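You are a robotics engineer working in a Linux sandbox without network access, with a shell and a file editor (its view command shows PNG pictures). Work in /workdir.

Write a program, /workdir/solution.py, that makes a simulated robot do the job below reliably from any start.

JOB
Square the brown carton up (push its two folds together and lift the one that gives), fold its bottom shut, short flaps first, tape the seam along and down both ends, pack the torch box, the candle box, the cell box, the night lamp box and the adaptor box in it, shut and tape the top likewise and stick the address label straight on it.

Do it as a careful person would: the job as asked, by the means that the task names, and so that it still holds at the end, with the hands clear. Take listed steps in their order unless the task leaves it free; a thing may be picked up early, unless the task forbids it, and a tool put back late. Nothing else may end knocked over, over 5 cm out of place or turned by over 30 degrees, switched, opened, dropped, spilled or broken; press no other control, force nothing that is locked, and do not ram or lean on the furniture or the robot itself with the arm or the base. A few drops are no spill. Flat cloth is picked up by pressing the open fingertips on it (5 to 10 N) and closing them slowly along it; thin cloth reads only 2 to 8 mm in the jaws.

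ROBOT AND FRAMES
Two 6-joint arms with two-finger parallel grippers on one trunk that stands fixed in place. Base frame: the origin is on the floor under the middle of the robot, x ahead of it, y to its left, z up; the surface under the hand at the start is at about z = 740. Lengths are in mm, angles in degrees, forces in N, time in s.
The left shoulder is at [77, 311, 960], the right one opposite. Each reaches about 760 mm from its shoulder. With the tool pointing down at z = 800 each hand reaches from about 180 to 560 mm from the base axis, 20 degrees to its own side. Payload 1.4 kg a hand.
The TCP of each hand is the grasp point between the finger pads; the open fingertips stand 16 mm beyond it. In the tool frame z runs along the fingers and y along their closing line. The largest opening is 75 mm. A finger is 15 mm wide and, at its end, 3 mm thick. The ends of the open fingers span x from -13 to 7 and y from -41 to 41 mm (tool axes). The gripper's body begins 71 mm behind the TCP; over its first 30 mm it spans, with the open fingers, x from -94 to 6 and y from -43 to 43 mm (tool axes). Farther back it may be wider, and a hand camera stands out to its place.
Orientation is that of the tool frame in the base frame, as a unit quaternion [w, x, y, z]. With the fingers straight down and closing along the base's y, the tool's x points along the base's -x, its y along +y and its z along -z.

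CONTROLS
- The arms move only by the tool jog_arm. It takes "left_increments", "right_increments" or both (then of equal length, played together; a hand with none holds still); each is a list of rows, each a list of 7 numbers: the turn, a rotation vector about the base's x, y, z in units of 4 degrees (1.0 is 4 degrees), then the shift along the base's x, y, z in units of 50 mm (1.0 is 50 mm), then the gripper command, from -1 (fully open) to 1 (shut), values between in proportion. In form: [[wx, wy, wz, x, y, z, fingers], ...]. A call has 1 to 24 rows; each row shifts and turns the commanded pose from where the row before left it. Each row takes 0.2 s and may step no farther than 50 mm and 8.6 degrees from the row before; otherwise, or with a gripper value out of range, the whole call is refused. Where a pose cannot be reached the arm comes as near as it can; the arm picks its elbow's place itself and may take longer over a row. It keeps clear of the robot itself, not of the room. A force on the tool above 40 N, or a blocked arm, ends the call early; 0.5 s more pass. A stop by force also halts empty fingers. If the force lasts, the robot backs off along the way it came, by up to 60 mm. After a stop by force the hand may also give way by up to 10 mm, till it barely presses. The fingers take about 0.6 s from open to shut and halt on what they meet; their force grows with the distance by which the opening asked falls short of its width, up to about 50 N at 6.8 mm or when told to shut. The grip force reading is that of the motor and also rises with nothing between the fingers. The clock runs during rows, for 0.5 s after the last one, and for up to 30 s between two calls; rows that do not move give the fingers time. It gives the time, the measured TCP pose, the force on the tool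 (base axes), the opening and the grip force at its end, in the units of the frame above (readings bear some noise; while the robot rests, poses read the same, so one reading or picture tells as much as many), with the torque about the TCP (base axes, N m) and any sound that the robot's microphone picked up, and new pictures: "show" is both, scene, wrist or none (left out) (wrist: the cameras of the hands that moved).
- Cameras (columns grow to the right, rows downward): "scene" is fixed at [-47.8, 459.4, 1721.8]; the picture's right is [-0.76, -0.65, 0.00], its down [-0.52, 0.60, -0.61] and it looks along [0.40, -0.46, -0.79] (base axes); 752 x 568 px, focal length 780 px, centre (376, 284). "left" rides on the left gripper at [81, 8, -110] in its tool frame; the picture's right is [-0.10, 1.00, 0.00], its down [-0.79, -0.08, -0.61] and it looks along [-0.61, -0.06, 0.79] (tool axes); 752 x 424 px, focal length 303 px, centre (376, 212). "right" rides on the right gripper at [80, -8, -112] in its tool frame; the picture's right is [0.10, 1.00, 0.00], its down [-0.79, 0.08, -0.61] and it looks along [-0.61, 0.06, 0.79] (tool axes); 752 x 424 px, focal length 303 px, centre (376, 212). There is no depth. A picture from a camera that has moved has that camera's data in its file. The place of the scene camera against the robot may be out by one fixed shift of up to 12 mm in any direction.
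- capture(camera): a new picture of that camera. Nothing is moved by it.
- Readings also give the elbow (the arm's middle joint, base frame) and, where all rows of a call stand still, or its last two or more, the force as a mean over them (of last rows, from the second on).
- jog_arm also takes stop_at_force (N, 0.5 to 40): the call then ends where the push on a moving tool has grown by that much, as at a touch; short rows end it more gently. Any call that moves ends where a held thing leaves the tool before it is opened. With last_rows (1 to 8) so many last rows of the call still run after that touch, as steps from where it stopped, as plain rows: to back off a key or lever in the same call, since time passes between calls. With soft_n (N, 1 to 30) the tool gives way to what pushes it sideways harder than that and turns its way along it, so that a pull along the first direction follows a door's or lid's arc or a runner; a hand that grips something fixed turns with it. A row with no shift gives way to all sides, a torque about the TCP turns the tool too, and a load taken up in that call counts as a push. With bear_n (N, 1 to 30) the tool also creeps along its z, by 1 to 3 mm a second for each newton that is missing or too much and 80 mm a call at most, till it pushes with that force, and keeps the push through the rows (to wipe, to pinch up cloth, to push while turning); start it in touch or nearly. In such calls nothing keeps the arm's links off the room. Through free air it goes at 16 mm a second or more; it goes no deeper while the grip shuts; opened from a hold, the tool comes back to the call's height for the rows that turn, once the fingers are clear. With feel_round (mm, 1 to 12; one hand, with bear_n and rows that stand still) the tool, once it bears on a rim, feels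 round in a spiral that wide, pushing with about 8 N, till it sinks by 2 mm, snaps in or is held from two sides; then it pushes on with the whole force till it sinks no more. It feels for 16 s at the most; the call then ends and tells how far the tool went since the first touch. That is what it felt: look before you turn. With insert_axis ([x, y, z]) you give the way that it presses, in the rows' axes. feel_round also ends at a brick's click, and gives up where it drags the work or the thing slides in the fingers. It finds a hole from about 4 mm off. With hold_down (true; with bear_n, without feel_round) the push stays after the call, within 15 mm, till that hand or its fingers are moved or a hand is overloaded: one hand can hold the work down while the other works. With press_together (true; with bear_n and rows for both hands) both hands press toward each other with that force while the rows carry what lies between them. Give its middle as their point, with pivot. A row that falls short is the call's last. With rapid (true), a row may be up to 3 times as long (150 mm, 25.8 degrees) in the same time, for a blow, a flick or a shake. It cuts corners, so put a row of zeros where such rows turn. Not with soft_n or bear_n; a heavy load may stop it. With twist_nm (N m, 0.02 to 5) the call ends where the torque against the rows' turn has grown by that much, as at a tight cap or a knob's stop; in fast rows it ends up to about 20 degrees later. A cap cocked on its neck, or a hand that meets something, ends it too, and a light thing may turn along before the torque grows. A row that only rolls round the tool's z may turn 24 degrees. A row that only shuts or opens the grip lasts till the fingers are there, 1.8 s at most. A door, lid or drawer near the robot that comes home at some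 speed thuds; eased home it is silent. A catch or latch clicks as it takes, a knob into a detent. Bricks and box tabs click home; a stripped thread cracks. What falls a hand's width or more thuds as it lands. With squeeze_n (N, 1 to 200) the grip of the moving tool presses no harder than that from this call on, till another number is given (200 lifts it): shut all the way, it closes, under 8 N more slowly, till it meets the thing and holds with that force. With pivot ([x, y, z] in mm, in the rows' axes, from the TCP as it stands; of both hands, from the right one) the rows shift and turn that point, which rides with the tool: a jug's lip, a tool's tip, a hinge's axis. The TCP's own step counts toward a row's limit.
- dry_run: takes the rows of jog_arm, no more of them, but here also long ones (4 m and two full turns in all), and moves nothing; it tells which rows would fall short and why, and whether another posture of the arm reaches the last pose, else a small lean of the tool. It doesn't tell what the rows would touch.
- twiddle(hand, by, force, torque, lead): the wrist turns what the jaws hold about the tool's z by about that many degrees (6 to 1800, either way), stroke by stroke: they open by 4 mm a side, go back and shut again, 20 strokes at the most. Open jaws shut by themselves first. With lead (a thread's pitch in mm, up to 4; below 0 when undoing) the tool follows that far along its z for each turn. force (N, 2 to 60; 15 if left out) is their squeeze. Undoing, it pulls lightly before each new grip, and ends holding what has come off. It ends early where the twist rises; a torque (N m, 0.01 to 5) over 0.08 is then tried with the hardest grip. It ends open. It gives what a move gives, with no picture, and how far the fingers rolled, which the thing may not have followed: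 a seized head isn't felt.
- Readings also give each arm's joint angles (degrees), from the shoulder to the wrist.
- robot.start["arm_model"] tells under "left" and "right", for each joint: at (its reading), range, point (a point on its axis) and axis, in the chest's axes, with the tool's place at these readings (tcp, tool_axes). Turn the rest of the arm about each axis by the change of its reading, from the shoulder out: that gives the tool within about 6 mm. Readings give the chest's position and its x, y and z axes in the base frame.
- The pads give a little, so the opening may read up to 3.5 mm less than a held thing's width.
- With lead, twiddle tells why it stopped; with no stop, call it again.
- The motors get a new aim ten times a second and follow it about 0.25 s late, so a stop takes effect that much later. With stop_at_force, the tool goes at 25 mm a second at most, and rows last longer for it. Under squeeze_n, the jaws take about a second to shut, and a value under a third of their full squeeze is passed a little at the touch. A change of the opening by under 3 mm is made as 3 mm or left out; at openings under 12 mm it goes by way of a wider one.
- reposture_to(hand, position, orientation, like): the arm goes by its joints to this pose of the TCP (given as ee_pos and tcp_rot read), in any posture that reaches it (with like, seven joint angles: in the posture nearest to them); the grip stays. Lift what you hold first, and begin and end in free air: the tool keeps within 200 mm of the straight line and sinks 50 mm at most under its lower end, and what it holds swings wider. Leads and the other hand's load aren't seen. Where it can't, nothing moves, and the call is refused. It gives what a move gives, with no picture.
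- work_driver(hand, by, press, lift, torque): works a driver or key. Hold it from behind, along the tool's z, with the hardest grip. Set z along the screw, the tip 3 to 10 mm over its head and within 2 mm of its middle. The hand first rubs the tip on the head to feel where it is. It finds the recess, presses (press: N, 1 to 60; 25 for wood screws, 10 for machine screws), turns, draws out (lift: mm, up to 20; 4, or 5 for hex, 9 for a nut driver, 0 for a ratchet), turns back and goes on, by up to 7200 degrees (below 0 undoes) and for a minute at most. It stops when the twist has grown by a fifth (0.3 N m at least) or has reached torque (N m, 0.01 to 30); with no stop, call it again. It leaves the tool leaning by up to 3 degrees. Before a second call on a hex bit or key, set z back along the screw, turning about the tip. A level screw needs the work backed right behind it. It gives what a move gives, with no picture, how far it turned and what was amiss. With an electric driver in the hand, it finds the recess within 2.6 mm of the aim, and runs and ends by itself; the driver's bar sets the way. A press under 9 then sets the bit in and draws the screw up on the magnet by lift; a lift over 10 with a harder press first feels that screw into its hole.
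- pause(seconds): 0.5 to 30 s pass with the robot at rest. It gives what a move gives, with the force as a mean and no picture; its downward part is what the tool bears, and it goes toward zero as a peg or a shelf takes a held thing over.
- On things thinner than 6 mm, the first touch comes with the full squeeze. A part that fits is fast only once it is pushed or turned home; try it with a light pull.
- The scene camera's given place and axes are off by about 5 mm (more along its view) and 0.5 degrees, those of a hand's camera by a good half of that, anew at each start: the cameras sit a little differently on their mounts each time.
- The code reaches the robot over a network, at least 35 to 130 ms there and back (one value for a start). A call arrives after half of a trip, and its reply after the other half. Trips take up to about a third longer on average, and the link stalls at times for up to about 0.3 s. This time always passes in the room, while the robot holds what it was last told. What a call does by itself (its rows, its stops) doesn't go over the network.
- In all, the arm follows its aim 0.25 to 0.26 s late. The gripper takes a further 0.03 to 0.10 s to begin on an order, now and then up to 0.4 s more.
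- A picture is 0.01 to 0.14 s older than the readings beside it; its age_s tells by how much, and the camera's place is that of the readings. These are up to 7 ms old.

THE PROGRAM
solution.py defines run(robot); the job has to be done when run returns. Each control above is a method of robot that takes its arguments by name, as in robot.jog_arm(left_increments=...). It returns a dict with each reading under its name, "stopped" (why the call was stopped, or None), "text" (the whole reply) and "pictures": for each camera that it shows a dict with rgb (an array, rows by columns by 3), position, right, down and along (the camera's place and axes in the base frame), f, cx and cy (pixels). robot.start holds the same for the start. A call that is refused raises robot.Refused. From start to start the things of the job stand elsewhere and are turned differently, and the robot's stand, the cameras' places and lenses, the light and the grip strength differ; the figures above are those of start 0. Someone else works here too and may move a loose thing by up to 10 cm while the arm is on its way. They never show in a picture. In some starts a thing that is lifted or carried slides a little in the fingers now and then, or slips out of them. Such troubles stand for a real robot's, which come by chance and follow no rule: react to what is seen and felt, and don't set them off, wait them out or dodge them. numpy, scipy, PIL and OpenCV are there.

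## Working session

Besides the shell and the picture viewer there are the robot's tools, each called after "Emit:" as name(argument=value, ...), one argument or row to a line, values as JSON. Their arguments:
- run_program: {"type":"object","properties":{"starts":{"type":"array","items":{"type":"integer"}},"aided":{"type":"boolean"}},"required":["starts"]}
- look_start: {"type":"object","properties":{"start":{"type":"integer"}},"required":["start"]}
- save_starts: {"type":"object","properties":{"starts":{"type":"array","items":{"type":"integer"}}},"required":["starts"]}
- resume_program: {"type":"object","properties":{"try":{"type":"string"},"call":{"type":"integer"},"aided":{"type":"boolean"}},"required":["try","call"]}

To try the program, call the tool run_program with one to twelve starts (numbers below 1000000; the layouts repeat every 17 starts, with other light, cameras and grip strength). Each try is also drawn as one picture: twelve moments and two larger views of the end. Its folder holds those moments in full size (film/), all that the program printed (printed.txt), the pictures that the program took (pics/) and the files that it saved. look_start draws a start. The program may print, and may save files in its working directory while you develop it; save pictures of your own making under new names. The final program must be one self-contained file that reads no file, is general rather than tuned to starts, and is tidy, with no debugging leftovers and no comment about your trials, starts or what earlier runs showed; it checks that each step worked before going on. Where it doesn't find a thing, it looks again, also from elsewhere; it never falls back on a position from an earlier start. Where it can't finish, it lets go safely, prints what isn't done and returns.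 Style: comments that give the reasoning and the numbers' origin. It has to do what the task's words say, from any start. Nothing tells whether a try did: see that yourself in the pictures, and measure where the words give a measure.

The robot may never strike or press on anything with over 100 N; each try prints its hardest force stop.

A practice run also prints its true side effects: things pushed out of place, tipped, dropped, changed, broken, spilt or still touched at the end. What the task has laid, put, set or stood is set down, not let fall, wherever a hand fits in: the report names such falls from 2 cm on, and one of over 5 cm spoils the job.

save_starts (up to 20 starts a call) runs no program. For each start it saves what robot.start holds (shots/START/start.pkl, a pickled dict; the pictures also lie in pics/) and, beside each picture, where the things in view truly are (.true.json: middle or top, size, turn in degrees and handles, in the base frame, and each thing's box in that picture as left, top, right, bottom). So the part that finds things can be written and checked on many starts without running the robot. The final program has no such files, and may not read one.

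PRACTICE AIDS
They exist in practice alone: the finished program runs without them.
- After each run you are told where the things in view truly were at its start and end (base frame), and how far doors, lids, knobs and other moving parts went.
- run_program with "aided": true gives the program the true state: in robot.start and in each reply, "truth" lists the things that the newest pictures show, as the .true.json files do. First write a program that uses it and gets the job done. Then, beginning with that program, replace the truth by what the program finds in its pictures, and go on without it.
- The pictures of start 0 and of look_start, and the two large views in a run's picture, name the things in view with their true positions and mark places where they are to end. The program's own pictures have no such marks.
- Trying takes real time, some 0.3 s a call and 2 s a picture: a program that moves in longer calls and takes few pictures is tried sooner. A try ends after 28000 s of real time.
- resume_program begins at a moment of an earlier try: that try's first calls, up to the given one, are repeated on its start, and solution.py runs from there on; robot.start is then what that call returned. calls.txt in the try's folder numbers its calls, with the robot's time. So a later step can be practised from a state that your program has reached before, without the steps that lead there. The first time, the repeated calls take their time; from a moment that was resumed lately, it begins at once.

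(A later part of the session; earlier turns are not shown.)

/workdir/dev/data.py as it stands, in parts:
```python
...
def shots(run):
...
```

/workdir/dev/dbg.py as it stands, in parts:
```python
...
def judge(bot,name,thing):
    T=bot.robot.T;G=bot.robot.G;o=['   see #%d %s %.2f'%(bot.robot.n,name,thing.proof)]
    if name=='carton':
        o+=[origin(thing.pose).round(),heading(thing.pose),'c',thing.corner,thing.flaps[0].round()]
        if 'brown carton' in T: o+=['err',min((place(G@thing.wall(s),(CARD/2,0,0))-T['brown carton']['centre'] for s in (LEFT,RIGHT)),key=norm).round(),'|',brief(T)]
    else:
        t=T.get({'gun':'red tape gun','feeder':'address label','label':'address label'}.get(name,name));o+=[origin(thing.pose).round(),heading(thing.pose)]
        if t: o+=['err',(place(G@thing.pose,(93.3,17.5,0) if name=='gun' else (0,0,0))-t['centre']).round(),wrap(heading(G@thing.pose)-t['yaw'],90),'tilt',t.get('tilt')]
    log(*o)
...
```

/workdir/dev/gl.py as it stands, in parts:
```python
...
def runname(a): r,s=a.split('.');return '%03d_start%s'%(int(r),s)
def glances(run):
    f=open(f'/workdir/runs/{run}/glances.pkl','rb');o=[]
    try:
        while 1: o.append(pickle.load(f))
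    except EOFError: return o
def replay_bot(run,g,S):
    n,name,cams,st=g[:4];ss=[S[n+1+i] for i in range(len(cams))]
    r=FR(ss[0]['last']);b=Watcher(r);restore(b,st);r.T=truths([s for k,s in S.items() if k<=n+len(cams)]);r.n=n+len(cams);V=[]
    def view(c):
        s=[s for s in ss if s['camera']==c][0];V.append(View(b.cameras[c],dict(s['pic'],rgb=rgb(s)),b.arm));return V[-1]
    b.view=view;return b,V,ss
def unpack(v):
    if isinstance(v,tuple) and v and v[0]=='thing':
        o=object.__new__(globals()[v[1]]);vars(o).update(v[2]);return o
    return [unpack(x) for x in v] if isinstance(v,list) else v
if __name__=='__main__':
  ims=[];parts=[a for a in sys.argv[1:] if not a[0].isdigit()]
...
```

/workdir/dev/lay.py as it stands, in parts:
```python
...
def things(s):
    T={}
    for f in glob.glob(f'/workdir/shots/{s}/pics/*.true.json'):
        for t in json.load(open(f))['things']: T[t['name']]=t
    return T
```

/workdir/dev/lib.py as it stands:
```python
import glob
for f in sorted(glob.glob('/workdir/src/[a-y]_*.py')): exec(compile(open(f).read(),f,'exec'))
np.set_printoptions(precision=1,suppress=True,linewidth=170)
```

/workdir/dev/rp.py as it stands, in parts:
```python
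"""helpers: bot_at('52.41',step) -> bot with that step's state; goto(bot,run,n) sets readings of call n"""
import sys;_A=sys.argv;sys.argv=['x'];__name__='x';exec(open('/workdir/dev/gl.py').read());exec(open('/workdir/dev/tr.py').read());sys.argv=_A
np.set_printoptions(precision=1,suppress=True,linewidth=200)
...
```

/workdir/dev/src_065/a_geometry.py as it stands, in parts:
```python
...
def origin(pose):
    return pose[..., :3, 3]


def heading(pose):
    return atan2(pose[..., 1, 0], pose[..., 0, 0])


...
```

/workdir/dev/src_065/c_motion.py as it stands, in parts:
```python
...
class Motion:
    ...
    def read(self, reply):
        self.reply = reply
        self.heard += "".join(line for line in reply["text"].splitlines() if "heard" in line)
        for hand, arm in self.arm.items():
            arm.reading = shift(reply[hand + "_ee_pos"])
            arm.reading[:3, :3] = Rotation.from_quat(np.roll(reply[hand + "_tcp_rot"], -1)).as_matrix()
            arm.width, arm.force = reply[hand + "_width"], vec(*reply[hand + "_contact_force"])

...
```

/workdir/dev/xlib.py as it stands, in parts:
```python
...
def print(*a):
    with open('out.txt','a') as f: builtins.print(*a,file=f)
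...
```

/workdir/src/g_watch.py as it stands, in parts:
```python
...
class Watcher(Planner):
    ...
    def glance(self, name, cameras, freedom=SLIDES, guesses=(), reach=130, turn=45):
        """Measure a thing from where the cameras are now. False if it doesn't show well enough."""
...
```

```bash
cd /workdir; export OMP_NUM_THREADS=1 OPENBLAS_NUM_THREADS=1; cat > dev/fe.py <<'E'
import sys
sys.argv=sys.argv[:1]+[a for a in sys.argv[1:]]
exec(open('/workdir/dev/gl.py').read().split("if __name__")[0])
from multiprocessing import Pool
def one(a):
    run=runname(a);S={s['n']:s for s in shots(run)};o=[]
    for g in glances(run):
        n,name,cams=g[:3]
        if name!='feeder': continue
        row=[]
        for new in (0,1):
            b,V,ss=replay_bot(run,g,S);args=unpack(g[4])
            t=b.things['feeder']
            if new: t.marks=list(t.skin);t.skin=t.skin[:1]
            got=[];globals()['judge']=lambda b,n,t:got.append(t)
            ok=b.glance(name,cams,*args);t=got[-1];T=b.robot.T.get('address label')
            row.append('%d %.2f d%s %s %.1f'%(ok,t.proof,t.doubt[:2].round(1),origin(t.pose).round(1),heading(t.pose)))
        o.append('%s:%d '%(a,n+len(cams))+' | '.join(row))
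    return '\n'.join(o)
if __name__=='__main__': print('\n'.join(Pool(2).map(one,sys.argv[1:],1)))
E
ls runs | grep ^067; time python dev/fe.py $(ls runs | grep ^067 | sed 's/067_start/67./')
```

```text
067_start102
067_start103
067_start104
067_start105
067_start107
067_start109
067_start112
067_start114
067_start115
067_start118
67.102:892 0 0.70 d[1.5 1.5] [ 620.1 -354.8  815. ] 15.1 | 1 0.92 d[1.3 1.4] [ 619.6 -354.2  815. ] 16.0
67.102:895 1 0.92 d[2.2 2.3] [ 617.6 -355.6  816. ] 15.4 | 1 0.92 d[2.6 2.5] [ 620.1 -353.8  814.6] 15.8
67.102:899 1 0.82 d[1.3 1.3] [ 612.2 -354.   816. ] 16.0 | 1 0.88 d[2.  1.8] [ 610.7 -354.9  816. ] 17.0
67.103:1001 0 0.67 d[1.3 1.4] [ 497.8 -196.3  815. ] -17.2 | 1 0.92 d[1.3 1.4] [ 497.5 -196.4  815. ] -16.3
67.103:1004 1 0.80 d[1.9 2. ] [ 499.2 -196.   813.8] -16.5 | 1 0.94 d[2.  2.2] [ 499.8 -196.   814.2] -16.2
67.103:1008 0 0.62 d[1.3 1.3] [ 500.5 -198.6  813.8] -18.9 | 1 0.80 d[1.7 1.2] [ 493.6 -196.4  813.8] -16.1
67.103:1012 1 0.72 d[1.2 1.3] [ 497.2 -196.7  813.8] -17.6 | 1 0.90 d[1.2 1.3] [ 496.5 -197.2  813.8] -16.5
67.103:1015 0 0.47 d[1.5 1.3] [ 495.7 -194.2  813.8] -14.7 | 1 0.88 d[1.7 1.2] [ 492.5 -196.1  813.8] -16.2
67.103:1019 1 0.76 d[1.3 1.3] [ 497.4 -196.8  813.8] -17.3 | 1 0.90 d[1.3 1.4] [ 496.8 -197.3  813.8] -16.4
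67.103:1022 0 0.69 d[1.3 1.3] [ 500.8 -199.1  813.8] -18.1 | 1 0.88 d[1.7 1.2] [ 492.8 -196.6  813.8] -16.3
67.103:1026 1 0.76 d[1.4 1.5] [ 497.6 -196.8  813.8] -17.2 | 1 0.90 d[1.4 1.5] [ 496.8 -197.5  813.8] -16.4
67.103:1037 0 0.69 d[1.3 1.4] [ 497.3 -194.7  813.8] -16.9 | 1 0.89 d[1.4 1.5] [ 496.6 -195.7  813.8] -16.4
67.103:1040 1 0.79 d[1.9 2.2] [ 499.5 -196.   811.6] -16.9 | 1 0.90 d[2.3 2.7] [ 497.2 -198.8  815.2] -17.0
67.103:1044 0 0.48 d[1.4 1.3] [ 502.5 -191.7  811.6] -14.2 | 0 0.56 d[1.7 1.2] [ 501.4 -193.4  811.6] -15.8
67.103:1048 1 0.76 d[1.4 1.5] [ 497.8 -197.1  811.6] -17.3 | 1 0.90 d[1.5 1.6] [ 497.2 -196.9  811.6] -16.3
67.103:1051 0 0.51 d[1.4 1.3] [ 503.2 -192.6  811.6] -14.6 | 0 0.55 d[1.8 1.2] [ 501.9 -194.2  811.6] -15.9
67.103:1055 1 0.76 d[1.2 1.4] [ 496.9 -196.9  811.6] -17.5 | 1 0.88 d[1.3 1.4] [ 496.5 -196.4  811.6] -16.5
67.103:1058 0 0.70 d[1.3 1.3] [ 504.9 -195.   811.6] -17.6 | 0 0.55 d[1.8 1.2] [ 502.  -194.   811.6] -15.8
67.103:1062 1 0.75 d[1.3 1.3] [ 496.7 -194.1  811.6] -17.2 | 1 0.71 d[1.3 1.5] [ 497.  -192.2  811.6] -16.0
67.103:1073 0 0.64 d[1.3 1.4] [ 497.5 -197.5  811.6] -17.3 | 1 0.92 d[1.3 1.5] [ 497.9 -196.6  811.6] -16.2
67.103:1076 1 0.79 d[1.9 2.1] [ 500.3 -195.5  811. ] -16.9 | 1 0.92 d[2.  2.3] [ 501.2 -194.8  811.6] -17.0
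67.103:1080 1 0.71 d[1.3 1.3] [ 504.7 -195.4  811. ] -17.9 | 0 0.54 d[2.  1.2] [ 489.5 -169.9  811. ] -105.3
67.103:1100 0 0.20 d[1.7 2.1] [ 413.7 -190.1  811. ] -62.3 | 0 0.16 d[1.8 1.7] [ 380.9 -242.9  811. ] -12.3
67.103:1103 0 0.32 d[2.4 2.5] [ 404.9 -206.3  810.9] -5.3 | 0 0.22 d[2.3 2.5] [ 397.2 -254.5  811. ] -1.8
67.103:1106 0 0.34 d[1.4 1.6] [ 454.5 -199.3  814.5] -173.1 | 0 0.50 d[11.7 10.8] [905.5  80.9 811.8] 36.4
67.103:1109 0 0.38 d[4.2 3.3] [661.2 491.2 801.1] 84.5 | 0 0.53 d[4.2 3.3] [655.7 493.9 806.1] 75.2
67.104:706 1 0.85 d[1.4 1.5] [ 653.1 -241.7  815. ] -19.2 | 1 0.95 d[1.4 1.5] [ 652.5 -241.9  815. ] -18.5
67.104:710 1 0.88 d[1.2 1.3] [ 650.4 -239.1  815. ] -17.7 | 1 0.92 d[1.4 1.2] [ 649.4 -240.   815. ] -18.3
67.105:724 1 0.87 d[1.3 1.4] [ 658.4 -276.4  815. ] -14.1 | 1 0.95 d[1.3 1.4] [ 658.3 -276.6  815. ] -13.6
67.105:728 1 0.91 d[1.2 1.2] [ 656.4 -274.7  815. ] -13.0 | 1 0.93 d[1.3 1.2] [ 655.6 -275.7  815. ] -13.6
67.105:744 0 0.65 d[1.6 1.5] [ 656.5 -276.3  815. ] -13.2 | 0 0.46 d[1.7 2.3] [ 687.2 -258.5  815. ] -13.4
67.105:747 0 0.68 d[2.4 2.4] [ 657.2 -276.6  815.2] -13.3 | 0 0.55 d[2.4 2.9] [ 688.8 -255.6  815.7] -12.0
67.105:750 0 0.56 d[5.8 6.6] [731.1  74.2 813.9] -1.3 | 0 0.51 d[3.2 1.7] [ 787.9 -346.9  808.8] -8.7
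67.105:753 0 0.00 d[50. 50.] [1309.   358.6  815. ] 64.8 | 0 0.00 d[50. 50.] [1299.   359.6  815. ] 67.9
67.105:764 0 0.63 d[1.5 1.4] [ 656.5 -277.8  815. ] -13.3 | 0 0.49 d[1.5 2. ] [ 686.4 -263.6  815. ] -13.7
67.105:767 0 0.69 d[2.3 2.3] [ 656.5 -278.7  814.9] -13.2 | 0 0.55 d[2.3 2.8] [ 689.4 -255.4  815.5] -11.8
67.105:770 0 0.35 d[2.4 2. ] [ 795.7 -333.2  810.5] -95.7 | 0 0.55 d[3.5 2.5] [ 811.2 -319.7  812.2] -24.6
67.105:773 0 0.25 d[4.5 5. ] [365.7 183.2 815.4] -110.8 | 0 0.00 d[50. 50.] [1262.9  237.4  815. ] 68.4
67.105:785 0 0.68 d[1.6 1.5] [ 656.1 -277.6  815. ] -13.5 | 0 0.54 d[1.7 2.2] [ 686.6 -262.8  815. ] -14.0
67.105:788 1 0.78 d[2.2 2.3] [ 657.1 -276.1  815.2] -13.3 | 0 0.57 d[2.8 2.9] [ 688.2 -259.9  813.6] -13.3
67.105:792 0 0.70 d[1.4 1.4] [ 659.1 -275.4  815.2] -12.3 | 0 0.43 d[2.2 1.7] [ 665.1 -288.4  815.2] -80.7
67.105:796 0 0.62 d[1.5 1.6] [ 657.2 -275.6  815.2] -12.9 | 0 0.43 d[1.4 1.9] [ 678.  -294.7  815.2] -13.8
67.105:799 0 0.64 d[2.1 2.3] [ 667.9 -278.3  813.7] -14.9 | 0 0.52 d[3.  2.4] [ 808.6 -356.6  812.5] 41.6
67.105:802 0 0.26 d[1.5 2.8] [ 661.8 -361.2  817.4] 82.2 | 0 0.31 d[1.7 1.6] [ 664.8 -344.8  816.1] 146.0
67.105:805 0 0.33 d[ 6.5 10.7] [ 599.  -522.3  814.1] -142.1 | 0 0.41 d[3.4 2.8] [ 686.6 -381.1  813.1] 58.2
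67.107:694 1 0.83 d[1.4 1.4] [ 631.9 -213.3  815. ] -0.5 | 1 0.94 d[1.4 1.4] [ 631.5 -212.9  815. ] 0.1
67.107:698 1 0.84 d[1.2 1.3] [ 631.  -212.3  815. ] 0.9 | 1 0.94 d[1.5 1.2] [ 629.9 -213.7  815. ] 0.1
67.109:815 1 0.87 d[1.3 1.4] [ 690.8 -387.2  815. ] -12.0 | 1 0.95 d[1.3 1.4] [ 690.4 -387.6  815. ] -11.5
67.109:819 1 0.83 d[1.3 1.3] [ 689.1 -384.9  815. ] -10.8 | 1 0.93 d[1.5 1.2] [ 687.5 -386.   815. ] -11.4
67.112:954 1 0.75 d[1.3 1.3] [ 678.  -298.2  815. ] 11.7 | 1 0.91 d[1.3 1.3] [ 677.6 -297.7  815. ] 12.4
67.112:958 1 0.80 d[1.2 1.2] [ 672.2 -298.8  815. ] 12.1 | 1 0.94 d[1.5 1.5] [ 672.9 -297.7  815. ] 12.7
67.114:666 1 0.81 d[1.3 1.4] [ 628.  -213.1  815. ] -1.2 | 1 0.92 d[1.3 1.4] [ 627.3 -212.6  815. ] -0.2
67.114:670 1 0.81 d[1.2 1.2] [ 624.9 -211.3  815. ] -0.0 | 1 0.94 d[1.4 1.2] [ 623.9 -212.1  815. ] -0.1
67.115:785 0 0.69 d[1.2 1.4] [ 636.5 -296.6  815. ] 6.6 | 1 0.95 d[1.2 1.3] [ 636.4 -295.8  815. ] 7.0
67.115:789 1 0.87 d[1.2 1.2] [ 632.8 -293.8  815. ] 7.5 | 1 0.94 d[1.4 1.2] [ 633.2 -293.2  815. ] 7.5

real	0m14.445s
user	0m26.028s
sys	0m0.490s
```

```bash
cd /workdir; cat src/f_vision.py
```

```text
# ---------------------------------------------------------------------------------------------
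# Seeing. A thing is first found roughly by its colour; then its outline is laid on the edges in
# the pictures. The same fit measures the errors of the joints' readings and the cameras' mounts.
# ---------------------------------------------------------------------------------------------


def above(value, level, width):
    return 0.5 + 0.5 * np.tanh((value - level) / width)


# How likely a pixel has a colour, from log(red / green), log(green / blue) and log(brightness),
# each less that of the grey table, which takes out the light's and the camera's cast.
COLOURS = {
    "brown": lambda u, v, w: above(u, 0.17, 0.06) * above(v, 0.25, 0.1) * above(-u, -0.6, 0.1),
    "orange": lambda u, v, w: above(u, 0.5, 0.15) * above(v, 0.3, 0.2),
    "yellow": lambda u, v, w: above(v - 2 * np.abs(u - 0.04), 0.3, 0.08),
    "red": lambda u, v, w: above(u - v, 0.45, 0.2),
    "green": lambda u, v, w: above(-u, 0.12, 0.1) * above(v, 0.15, 0.1),
    "blue": lambda u, v, w: above(-u - v, 0.35, 0.2) * above(-v, 0.05, 0.08),
    "white": lambda u, v, w: above(w, 0.35, 0.25) * above(-u - v, -0.45, 0.12),
    "grey": lambda u, v, w: above(-np.abs(u + v), -0.15, 0.05) * above(-np.abs(w), -0.45, 0.15),
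    "black": lambda u, v, w: above(-w, 0.6, 0.35),
}
# How far a camera's mount may be out (shift, turn), and for a hand's camera also the base of its
# arm (shift, turn) and the readings of the six joints; after the robot's description.
MOUNT, BASE, JOINTS = slice(0, 6), slice(6, 12), slice(12, 18)
HAND_ERRORS = np.repeat([2.0, 0.3, 8.0, 0.6, 2.0, 2.5], 3)
CAMERA_ERRORS = {"left": HAND_ERRORS, "right": HAND_ERRORS, "scene": np.repeat([8, 0.5, 0, 0, 0, 0], 3)}
JITTER = np.repeat([0.8, 0.2], 3)       # what the play in the joints adds from picture to picture


def sample(image, pixels):
    flat = pixels.reshape(-1, pixels.shape[-2], 2).astype(np.float32)
    return cv2.remap(image, flat, None, cv2.INTER_LINEAR).reshape(pixels.shape[:-1] + image.shape[2:])


def shades_of(rgb):
    """What COLOURS goes by. The 10 grey levels keep the grain in dark places from counting."""
    return np.log(rgb + 10) @ np.float32([[1, 0, 1 / 3], [-1, 1, 1 / 3], [0, -1, 1 / 3]])


def depth_along(eye, rays, blocks):
    """How far each ray (of length 1) runs before it meets one of the blocks."""
    depth = np.full(rays.shape[:-1], np.inf)
    for pose, half in blocks:
        start, way = place(inverse(pose), eye), rays @ pose[:3, :3] + 1e-12
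        a, b = (-half - start) / way, (half - start) / way
        enter, leave = np.minimum(a, b).max(-1), np.maximum(a, b).min(-1)
        depth = np.where((enter < leave) & (enter > 0), np.minimum(depth, enter), depth)
    return depth


class Camera:
    def __init__(self, name):
        self.name = name
        self.errors = np.zeros(18)      # as in CAMERA_ERRORS
        self.grey = None                # the table's colour to this camera
        self.mount = None               # its pose on its hand


class View:
    """A picture, and how the arms stood when it was taken."""

    def __init__(self, camera, picture, arms):
        self.camera, self.focal, self.centre = camera, picture["f"], vec(picture["cx"], picture["cy"]) - 0.5
        self.mount = shift(picture["position"])
        self.mount[:3, :3] = np.transpose([picture[axis] for axis in ("right", "down", "along")])
        if camera.name in arms:
            self.mount = inverse(arms[camera.name].reading) @ self.mount
        self.arms = {hand: (arm.q - arm.offset, arm.width, arm) for hand, arm in arms.items()}
        self.rgb = cv2.GaussianBlur(np.float32(picture["rgb"]), (0, 0), 0.8)
        self.aim()

    def pose_with(self, errors):
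        name = self.camera.name
        pose = self.mount @ twist(errors[MOUNT])
        if name in HANDS:
            pose = Linkage(name, errors[BASE]).tool_pose(self.arms[name][0] + errors[JOINTS]) @ pose
        return pose

    def aim(self):
        """Work out where the camera was, and which pixels the arms leave free."""
        self.pose = self.pose_with(self.camera.errors)
        self.free = np.ones(self.rgb.shape[:2], np.float32)
        balls = [move_balls(inverse(self.pose), fill(BODY[:1], 40) + (0, 0, 0, 12))]
        for hand, (q, width, arm) in self.arms.items():
            if hand == self.camera.name:
                balls.append(move_balls(inverse(self.mount), hand_balls(width)[:-7] + (0, 0, 0, 3)))
            else:
                balls.append(move_balls(inverse(self.pose), arm.balls(q + arm.offset, width) + (0, 0, 0, 18)))
        for x, y, z, radius in np.vstack(balls):
            if z > radius:
                middle = np.int32(self.centre + vec(x, y) * self.focal / z)
                cv2.circle(self.free, middle.tolist(), int(self.focal * radius / z), 0, -1)

    def project(self, points, pose=None):
        local = place_all(inverse(self.pose if pose is None else pose), points)
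        return self.centre + self.focal * local[..., :2] / np.maximum(local[..., 2:], 1)

    def table_shades(self):
        """The shades of the pixels that are neither coloured nor the robot's, on the table."""
        pixels = self.project(vec(*np.meshgrid(np.arange(330, 620, 8), np.arange(-480, 300, 8)), TABLE))
        shades = shades_of(sample(self.rgb, pixels))[sample(self.free, pixels) > 0.99]
        return shades[np.abs(shades[:, 0] + shades[:, 1]) < 0.35]

    def colour(self, name, rgb):
        return COLOURS[name](*np.moveaxis(shades_of(rgb) - np.float32(self.camera.grey), -1, 0))

    def map_of(self, colour):
        """At half size: where the colour shows, and where anything but the robot does."""
        free = self.free[::2, ::2]
        return cv2.blur(np.dstack([self.colour(colour, self.rgb[::2, ::2]) * free, free]), (3, 3))


def find(thing, views, reach, turn, allowed=lambda poses: 1):
    """The thing, moved over the table to where its colours show on it but not round it."""
    looks, middle, marks = thing.but(skin=thing.marks or thing.skin).looks(), origin(thing.pose), []
    for colour in dict(looks):
        blocks = [b for c, b in looks if c == colour]
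        inside = fill(blocks, min(50, max(b[1].max() for b in blocks) / 3))[:, :3] - middle
        centre, size, angle = cv2.minAreaRect(np.float32(corners(blocks) - middle)[:, :2].copy())
        frame = cv2.boxPoints((centre, np.add(size, 24), angle))
        ring = np.linspace(frame, np.roll(frame, 1, 0), 8, endpoint=False).reshape(-1, 2)
        beside = np.argmax(inside[:, 2] - 3 * norm(ring[:, None] - inside[:, :2]), 1)
        ring = vec(*ring.T, inside[beside, 2])      # as high as the thing is next to it
        inside = np.random.default_rng(0).permutation(inside)[:80]
        weights = np.r_[np.ones(len(inside)) / len(inside), -0.8 * np.ones(len(ring)) / len(ring)]
        maps = [view.map_of(colour) for view in views]
        marks.append((np.vstack([inside, ring]), weights, maps))

    def moves(rows):
        return shift(middle) @ shift(rows[..., 0], rows[..., 1], 0) @ rz(rows[..., 2])

    def merit(rows):
        total = 0
        for points, weights, maps in marks:
            points = place_all(moves(rows), points)
            sums = sum(sample(m, view.project(points) / 2) for m, view in zip(maps, views))
            total = total + sums[..., 0] / (sums[..., 1] + 1) @ weights    # a mean over who sees it
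        return total * allowed(moves(rows) @ shift(-middle) @ thing.pose)

    most = np.r_[np.broadcast_to(reach, 2), turn]
    row, _ = search(merit, -most, most, int(300 + most[0] * most[1] / 50), 6)
    close = np.minimum(most, (40, 40, 90))
    row, _ = search(merit, row - close, row + close, 300, 9)
    return thing.but(pose=moves(row) @ shift(-middle) @ thing.pose)


def find_flaps(carton, views):
    """The carton with its upper flaps turned to cover most brown and least else. Its outline
    would fit just as well with a flap taken for shut that truly stands up."""
    gains = [np.minimum(view.map_of("brown"), (0.4, 1)) @ (2.5, -0.5) for view in views]

    def merit(guess):
        total = -2 * np.abs(guess.flaps - carton.flaps).sum()     # a few pixels prove nothing
        for view, gain in zip(views, gains):
            covered = np.zeros(gain.shape, np.uint8)
            for panel in np.int32(np.round(view.project(corners(guess.blocks())) / 2)).reshape(-1, 8, 2):
                cv2.fillConvexPoly(covered, cv2.convexHull(panel), 1)
            total += gain[covered > 0].sum()
        return total

    best = carton
    for side in (LEFT, RIGHT, FAR, NEAR):
        best = max([best] + [best.folded([side], angle) for angle in range(-40, 91, 10)], key=merit)
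    return best


class Outline:
    """Points on the outline of a thing in one view, and the edges that cross near each."""

    def __init__(self, thing, view, others, reach):
        self.view, eye, looks = view, origin(view.pose), thing.looks()
        rows = []       # (frame's number, point, tangent, outward) in that frame
        for number, (colour, (pose, half)) in enumerate(looks):
            seen_from = place(inverse(pose), eye)
            for along, a, b, i, j in [(k, (k + 1) % 3, (k + 2) % 3, i, j)
                                      for k in range(3) for i in (-1, 1) for j in (-1, 1)]:
                # An edge is on the outline where just one of its two faces is turned to the camera.
                if colour and half[along] > 5 and (i * seen_from[a] > half[a]) != (j * seen_from[b] > half[b]):
                    tangent, outward = np.eye(3)[along], i * np.eye(3)[a] + j * np.eye(3)[b]
                    for t in np.linspace(3 - half[along], half[along] - 3, int(2 + half[along] ** 0.6)):
                        rows.append(np.r_[number, outward * half + t * tangent, tangent, outward])
        for middle, radius in thing.rims:
            if place(inverse(thing.pose), eye)[2] > middle[2] + 20:
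                for turned in rz(np.linspace(0, 360, int(6 + radius / 2), endpoint=False)):
                    rows.append(np.r_[-1, middle + radius * turned[:3, 0], turned[:3, 1], turned[:3, 0]])
        rows = np.reshape(rows, (-1, 10))
        self.numbers, self.local = rows[:, 0].astype(int), rows[:, 1:4]
        frames, points = self.frames(thing)[self.numbers], self.points(self.frames(thing))
        across = unit(np.cross(points - eye, rotate(frames, rows[:, 4:7])))
        across *= np.sign((across * rotate(frames, rows[:, 7:])).sum(-1))[:, None]

        def behind(step, blocks):
            return depth_along(eye, unit(points + step * across - eye), blocks) - norm(points - eye)

        # An edge in front of the thing itself counts if it stands well off it, and off the outline.
        close, wide = (behind(step, [b for _, b in looks]) for step in (0.7, 7))
        outer = np.isinf(close) & (self.numbers >= 0)
        inner = (close > 12) & (wide > 12) & np.isfinite(wide) | (self.numbers < 0)
        pixels = view.project(points)
        tangents = unit(view.project(points + rotate(frames, rows[:, 4:7])) - pixels)
        normals = tangents[:, ::-1] * (1, -1)
        normals *= np.sign(((view.project(points + across) - pixels) * normals).sum(-1))[:, None]
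        keep = (outer & np.isinf(wide) | inner & ~outer) & (behind(1, others) > -3)
        keep &= sample(view.free, pixels[:, None] + normals[:, None] * [[-4], [4]]).min(-1) > 0.99
        self.numbers, self.local, self.pixels, self.normals = (
            a[keep] for a in (self.numbers, self.local, pixels, normals))
        if keep.any():
            self.scan(tangents[keep], outer[keep], np.array([c for c, _ in looks])[self.numbers],
                      int(3 + reach * view.focal / norm(points - eye).mean()), min(0.4, 2 / reach))

    def scan(self, tangents, outer, colours, reach, stray):
        """Across each point: where the picture changes most (`at`, in pixels) and how clearly.

        An edge where the thing's colour does not end counts by `stray` only."""
        steps = np.arange(-reach - 3, reach + 4)
        line = self.pixels[:, None] + self.normals[:, None] * steps[:, None]
        rgb = sum(sample(self.view.rgb, line + t * tangents[:, None]) for t in (-2, 0, 2)) / 3
        shades = shades_of(rgb)
        change = norm(rgb[:, 2:] - rgb[:, :-2])
        before, here, after = change[:, 1:-3], change[:, 2:-2], change[:, 3:-1]
        self.at = steps[3:-3] + 0.5 * (after - before) / np.maximum(2 * here - before - after, 1e-6)
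        # Brightness counts for less than colour, since shadows change it too.
        contrast = norm((shades[:, 4:-2] - shades[:, 2:-4]) * (1, 1, 0.4))
        free = sample(self.view.free, line) > 0.99
        self.clear = (here >= before) * (here > after) * free[:, :-6] * free[:, 6:] / (1 + 0.01 / (contrast**2 + 1e-9))
        for colour in set(colours[outer]):
            has = self.view.colour(colour, rgb)
            right = outer & (colours == colour)
            self.clear[right] *= (stray + 1.2 * has[:, :-6] * (1 - has[:, 6:]))[right]
            if colour == "black":   # its yellow print shows better than its edges, but lies within them
                beyond = np.maximum.accumulate(self.view.colour("yellow", rgb)[:, ::-1], 1)[:, ::-1]
                self.clear[right] *= 1 - beyond[right, 6:]

    @staticmethod
    def frames(thing):
        return np.array([pose for _, (pose, _) in thing.looks()] + [thing.pose])

    def points(self, frames):
        return place(frames[self.numbers], self.local)

    def offsets(self, frames, pose):
        """By how many pixels the points move outward, with the thing and the camera placed so."""
        return ((self.view.project(self.points(frames), pose) - self.pixels) * self.normals).sum(-1)

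    def match(self, offsets, blur):
        """The edge that each point is drawn to, and how surely (0 to 1) there is one."""
        pull = self.clear * np.exp(-0.5 * np.minimum(((self.at - offsets[:, None]) / blur) ** 2, 50))
        total = pull.sum(-1) + 1e-9
        return (pull * self.at).sum(-1) / total, total / (total + 0.15)


def fit_once(things, freedoms, views, others, reach, calibrate):
    """Move the things' outlines onto the edges within `reach` mm of them.

    The unknowns, each in units of how far it may be out, are the things' freedoms, a jitter for
    each view and, to calibrate, the cameras' errors. The outlines are linear in them."""
    cameras = list(dict.fromkeys(v.camera for v in views)) if calibrate else []
    ends = np.cumsum([0] + [len(f) for f in freedoms] + [6] * len(views) + [18] * len(cameras))
    columns = {id(key): slice(a, b) for key, a, b in zip(things + views + cameras, ends, ends[1:])}
    tiny, outlines, expected = 0.01, [], np.zeros(ends[-1])
    for camera in cameras:
        expected[columns[id(camera)]] = -camera.errors / np.maximum(CAMERA_ERRORS[camera.name], 1e-9)
    for thing, freedom in zip(things, freedoms):
        frames = Outline.frames(thing)
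        nudged = [Outline.frames(thing.varied(by)) if by.any() else frames for by in tiny * np.diag(freedom)]
        hiding = list(others) + [b for t in things if t is not thing for b in t.blocks()]
        for view in views:
            line = Outline(thing, view, hiding, reach)
            if len(line.pixels) < 5:
                continue
            line.thing, line.slopes = thing, np.zeros((ends[-1], len(line.pixels)))
            line.slopes[columns[id(thing)]] = [line.offsets(f, view.pose) / tiny for f in nudged]
            line.slopes[columns[id(view)]] = [line.offsets(frames, view.pose @ twist(by)) / tiny
                                              for by in tiny * np.diag(JITTER)]
            if calibrate:
                line.slopes[columns[id(view.camera)]] = [
                    line.offsets(frames, view.pose_with(view.camera.errors + by)) / tiny
                    for by in tiny * np.diag(CAMERA_ERRORS[view.camera.name])]
            outlines.append(line)
    unknowns = np.zeros(ends[-1])
    for share in np.linspace(1, 0, 14):
        normal, right = np.eye(ends[-1]), expected.copy()
        for line in outlines:
            widest = line.at.shape[1] / 4
            blur = max(1.0, widest / 5) ** (1 - share) * widest ** share
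            edge, sure = line.match(unknowns @ line.slopes, blur)
            normal += (line.slopes * sure) @ line.slopes.T / (1 + blur) ** 2
            right += (line.slopes * sure) @ edge / (1 + blur) ** 2
        unknowns = np.linalg.solve(normal, right)
    for camera in cameras:
        camera.errors = camera.errors + unknowns[columns[id(camera)]] * CAMERA_ERRORS[camera.name]
    for view in views if calibrate else ():
        view.aim()
    for view in views: view.jitter = unknowns[columns[id(view)]] * JITTER  # DEBUG
    fit_once.lines = [(l, unknowns @ l.slopes) for l in outlines]  # DEBUG
    doubts, fitted = np.sqrt(np.diag(inverse(normal))), []
    for thing, freedom in zip(things, freedoms):
        hits = [line.match(unknowns @ line.slopes, 1.2)[1] > 0.4 for line in outlines if line.thing is thing]
        fitted.append(thing.varied(unknowns[columns[id(thing)]] * freedom))
        fitted[-1].proof = np.concatenate(hits + [[False] * 5]).mean()  # the share of it that showed
        fitted[-1].doubt = doubts[columns[id(thing)]] * freedom
    return fitted


def fit(things, freedoms, views, others=(), reaches=(14, 4), calibrate=False):
    for reach in reaches:
        things = fit_once(things, freedoms, views, others, reach, calibrate)
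    return things
```

```bash
cd /workdir; export OMP_NUM_THREADS=1 OPENBLAS_NUM_THREADS=1; grep -n "def levelled" -A8 src/*.py; grep -n "def grounded" -A8 src/*.py; dev/t.sh 67.103 1 >/dev/null; awk '/^==/{st=$2} /TROUBLE/{print NR" "st": "$0}' runs/067_start103/out.txt; cat dev/t.sh; cat dev/lab.py | head -30
```

```text
src/a_geometry.py:95:def levelled(pose, level=None):
src/a_geometry.py-96-    """The upright pose with this pose's heading and place, or at another level."""
src/a_geometry.py-97-    x, y, z = origin(pose)
src/a_geometry.py-98-    return shift(x, y, z if level is None else level) @ rz(heading(pose))
src/a_geometry.py-99-
src/a_geometry.py-100-
src/a_geometry.py-101-def rotate(pose, v):
src/a_geometry.py-102-    return (pose[..., :3, :3] @ np.asarray(v, float)[..., None])[..., 0]
src/a_geometry.py-103-
src/d_things.py:208:def grounded(thing, pose):
src/d_things.py-209-    """The pose, raised or lowered until the thing just touches the table."""
src/d_things.py-210-    return raised(TABLE - corners(thing.but(pose=pose).blocks())[..., 2].min(-1)) @ pose
src/d_things.py-211-
src/d_things.py-212-
src/d_things.py-213-def fill(blocks, spacing):
src/d_things.py-214-    """Balls spread through the blocks, about `spacing` apart."""
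src/d_things.py-215-    balls = []
src/d_things.py-216-    for pose, half in blocks:
35 0: !! TROUBLE the night lamp box has been moved
345 6: !! TROUBLE stopped in row 11 (left hand): the held thing left the tool; the commanded pose is now the measured one
362 6: !! TROUBLE the torch box has been moved
572 15: !! TROUBLE the feeder has been moved
591 15: !! TROUBLE the feeder has been moved
603 15: !! TROUBLE the label was missed
616 15: !! TROUBLE the feeder can't be found
#!/bin/bash
# dev/t.sh 53.52 N : last N useful lines (or from,to)
f=$(printf "/workdir/runs/%03d_start%s/out.txt" ${1%.*} ${1#*.})
if [[ $2 == *,* ]]; then sed -n ${2}p $f; else cat $f; fi | grep -v -E "^ *view" | sed -E 's/ rw=[0-9]+//g; s/ [a-z][bt]f=9[012]//g; s/\. / /g; s/  +/ /g; s/(\| )+/| /g' | cut -c1-${W:-165} | if [[ $2 == *,* ]]; then cat; else tail -$2; fi
import pickle,glob,re,sys,numpy as np
for d in sorted(glob.glob('/workdir/runs/0[56]*_start*')):
    try: o=open(d+'/out.txt').read()
    except: continue
    if '== 15' not in o: continue
    o15=o.split('== 15')[1]; c0=int(re.search(r'call (\d+)',o15).group(1))
    P=re.findall(r'plan take the label \[(.*?)\] risk (\S+)',o15); S=re.findall(r'see #(\d+) feeder (\S+) .*err \[(.*?)\] (\S+)',o15.split('== 16')[0])
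    print(d[-12:],P[-1:] ,[(s[1],s[2]) for s in S[:3]],re.findall(r'shows white (\S+)',o15)[:2], 'TROUBLE' in o15)
```

```bash
cd /workdir; export OMP_NUM_THREADS=1 OPENBLAS_NUM_THREADS=1; python dev/lab.py | cut -c1-150 | tail -32; head -30 src/a_geometry.py
```

```text
/060_start72 [('12.8 31.4  0.9', '0.20')] [('0.79', '-2. -3.  0.'), ('0.93', '-6. -2.  0.')] [] False
/060_start73 [('13.7 33.7  0.9', '0.27')] [('0.79', ' 1. -3.  0.'), ('0.87', '-2.  1.  0.')] [] False
/062_start68 [(' 2.8 30.1  0.6', '0.97')] [('0.68', '-7. -8.  0.'), ('0.88', '-8. -8.  2.'), ('0.75', '-16.  -9.   2.')] [] True
/062_start69 [('10.2 29.6  0.7', '0.20')] [('0.83', '-2. -5.  0.'), ('0.82', '-5. -3.  0.')] [] False
/062_start76 [('12.7 27.5  1. ', '0.17')] [('0.80', '-1. -5.  0.'), ('0.87', '-4. -2.  0.')] [] False
/062_start77 [('60.  35.   0.4', '0.50')] [('0.74', '-1. -4.  0.'), ('0.84', '-4. -1.  0.'), ('0.66', ' 35.  46. -67.')] [] True
/062_start80 [('14.7 25.   0.8', '0.12')] [('0.75', ' 1. -3.  0.'), ('0.83', ' 0. -2.  0.')] [] False
/062_start81 [('11.1 34.5  0.8', '0.33')] [('0.78', ' 0. -3.  0.'), ('0.85', '-3. -1.  0.')] [] False
/062_start82 [('12.1 29.7  0.7', '0.20')] [('0.83', '-0. -3. -0.'), ('0.82', '-1.  2. -0.')] [] False
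/062_start83 [(' 5.  26.5  0.9', '0.18')] [('0.78', '-1. -7. -0.'), ('0.80', '-2. -6. -0.')] [] False
/063_start68 [(' 4.1 23.8  1. ', '0.33')] [('0.73', '-6. -8.  0.'), ('0.81', '-14. -10.   0.')] ['0.00'] False
/064_start88 [('18.9 26.6  0.6', '0.16')] [('0.83', '-3. -6.  0.'), ('0.83', '-5. -2.  0.')] ['0.02'] False
/064_start89 [('14.2 33.   0.7', '0.23')] [('0.83', '-1. -5.  0.'), ('0.81', '-3. -3.  0.')] ['0.00'] False
/064_start90 [('10.9 27.7  0.8', '0.17')] [('0.79', ' 2. -3.  0.'), ('0.83', '-2.  1.  0.')] ['0.06'] False
/064_start91 [(' 8.3 27.7  0.6', '0.16')] [('0.87', '-2. -5.  0.'), ('0.92', '-6. -4.  0.')] ['0.02'] False
/064_start92 [('14.4 35.   0.5', '0.32')] [('0.81', ' 2. -2.  0.'), ('0.88', '1. 2. 0.')] ['0.00'] False
/064_start96 [('13.6 34.5  0.7', '0.29')] [('0.83', ' 3. -4.  0.'), ('0.88', '-1.  1.  0.')] ['0.00'] False
067_start102 [('11.  19.4  1. ', '0.85')] [('0.70', ' 1. -3.  0.'), ('0.92', '-2. -4.  1.'), ('0.82', '-7. -2.  1.')] ['0.00'] False
067_start103 [('12.9 33.2  0.5', '0.26')] [('0.67', '-1. -4.  0.'), ('0.80', ' 0. -4. -1.'), ('0.62', ' 1. -8. -1.')] ['0.80'] True
067_start104 [('19.6 33.8  1. ', '0.28')] [('0.85', ' 2. -1.  0.'), ('0.88', '-0.  2.  0.')] ['0.00'] False
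067_start105 [('12.8 35.   0.9', '0.36')] [('0.87', '-2. -6.  0.'), ('0.91', '-4. -5.  0.'), ('0.65', '  19.   74. -113.')] [] True
067_start107 [('12.7 30.4  0.8', '0.21')] [('0.83', '-0. -2.  0.'), ('0.84', '-1. -1.  0.')] ['0.11'] False
067_start109 [('15.2 29.5  0.8', '0.20')] [('0.87', ' 2. -1.  0.'), ('0.83', '0. 1. 0.')] ['0.00'] False
067_start112 [('17.3 19.9  0.5', '0.34')] [('0.75', ' 2. -1.  0.'), ('0.80', '-4. -2.  0.')] ['0.00'] False
067_start114 [('14.1 30.4  0.6', '0.21')] [('0.81', ' 2. -3.  0.'), ('0.81', '-1. -2.  0.')] ['0.02'] False
067_start115 [('12.5 33.   0.9', '0.34')] [('0.70', '-1. -4.  0.'), ('0.87', '-4. -2.  0.')] ['0.00'] False
068_start105 [('12.3 26.2  0.8', '0.14')] [('0.85', '-2. -7.  0.'), ('0.88', '-4. -2.  0.')] ['0.00'] False
import copy
import re
from functools import partial

import cv2
import numpy as np
from scipy import ndimage, optimize
from scipy.spatial.transform import Rotation

# ---------------------------------------------------------------------------------------------
# Geometry. A pose is a 4 x 4 matrix; lengths are in mm and angles in degrees. All functions
# take stacks of their arguments too, so that many candidate moves are judged in one go.
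# ---------------------------------------------------------------------------------------------


def vec(*parts):
    return np.stack(np.broadcast_arrays(*parts), -1).astype(float)


def norm(v):
    return np.linalg.norm(v, axis=-1)


def unit(v):
    v = np.asarray(v, float)
    return v / np.maximum(norm(v), 1e-9)[..., None]


def sin(angle):
    return np.sin(np.radians(angle))
```

```bash
cd /workdir; awk '/^==/{st=$2} /TROUBLE/{print NR" "st": "$0}' runs/067_start118/out.txt | cut -c1-170; grep -n "^== 7" runs/067_start118/out.txt; cat dev/cj.py; cat dev/tr.py
```

```text
207 3: !! TROUBLE the tape has a gap
312 7: !! TROUBLE stopped in row 4 (left hand): the arm was blocked (hand on something outside); the commanded pose is now the measured one
315 7: !! TROUBLE in let_go stopped in row 2 (left hand): the arm was blocked; the commanded pose is now the measured one
317 7: !! TROUBLE in let_go stopped in row 6 (left hand): the arm was blocked; the commanded pose is now the measured one
400 10: !! TROUBLE the adaptor box has been moved
411 10: !! TROUBLE no room to move the adaptor box
422 10: !! TROUBLE no room to move the adaptor box
433 10: !! TROUBLE no room to move the adaptor box
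444 10: !! TROUBLE no room to move the adaptor box
455 10: !! TROUBLE no room to move the adaptor box
466 10: !! TROUBLE no room to move the adaptor box
477 10: !! TROUBLE no room to move the adaptor box
299:== 7 packing the candle box call 533 t=822 cpu=92
"""python dev/cj.py 52.50 from to hand: commanded joints, and command less reading"""
import sys
exec(open('/workdir/dev/lib.py').read());A=sys.argv;__name__='x';exec(open('/workdir/dev/tr.py').read())
np.set_printoptions(precision=1,suppress=True,linewidth=200)
def cmds(run,h):
    L=Linkage(h);C=None
    for n,name,k,l,st in trace(run):
        P=shift(l[h+'_ee_pos']);P[:3,:3]=Rotation.from_quat(np.roll(l[h+'_tcp_rot'],-1)).as_matrix()
        if C is None: C=P
        if name=='reposture_to' and k['hand']==h: C=shift(k['position']);C[:3,:3]=Rotation.from_quat(np.roll(k['orientation'],-1)).as_matrix()
        for r in k.get(h+'_increments',[]): o=origin(C)+np.array(r[3:6])*50;C=twist(np.r_[0,0,0,np.array(r[:3])*4])@C;C[:3,3]=o
        yield n,k,l,st,C,P,L
if len(A)>4:
  for n,k,l,st,C,P,L in cmds(A[1],A[4]):
    if int(A[2])<=n<=int(A[3]): print(n,L.joints(C)[0],L.joints(C)[0]-L.joints(P)[0],origin(C-P))
"""python dev/tr.py 52.50 from to [hand]: per call: rows, command shift, reading, force, width"""
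import sys,pickle,numpy as np
np.set_printoptions(precision=0,suppress=True,linewidth=200)
def trace(a):
    r,s=a.split('.');f=open('/workdir/runs/%03d_start%s/trace.pkl'%(int(r),s),'rb');o=[]
    try:
        while 1: o.append(pickle.load(f))
    except EOFError: return o
if __name__=='__main__':
  I=lambda v:' '.join('%d'%round(x) for x in v)
  for n,name,k,l,st in trace(sys.argv[1]):
    if int(sys.argv[2])<=n<=int(sys.argv[3]):
        o=[n,[s for s in st if s not in('send','follow','move','f','<listcomp>','<dictcomp>')][-1][:10]]
        for h in sys.argv[4:] or ('left','right'):
            R=np.array(k.get(h+'_increments',[]))
            if len(R) or len(sys.argv)>4: o+=[h[0].upper(),len(R),'d',I(R[:,3:6].sum(0)*50) if len(R) else '','@',I(l[h+'_ee_pos']),'F',I(l[h+'_contact_force']),'w',l[h+'_width']]
        print(*o)
```

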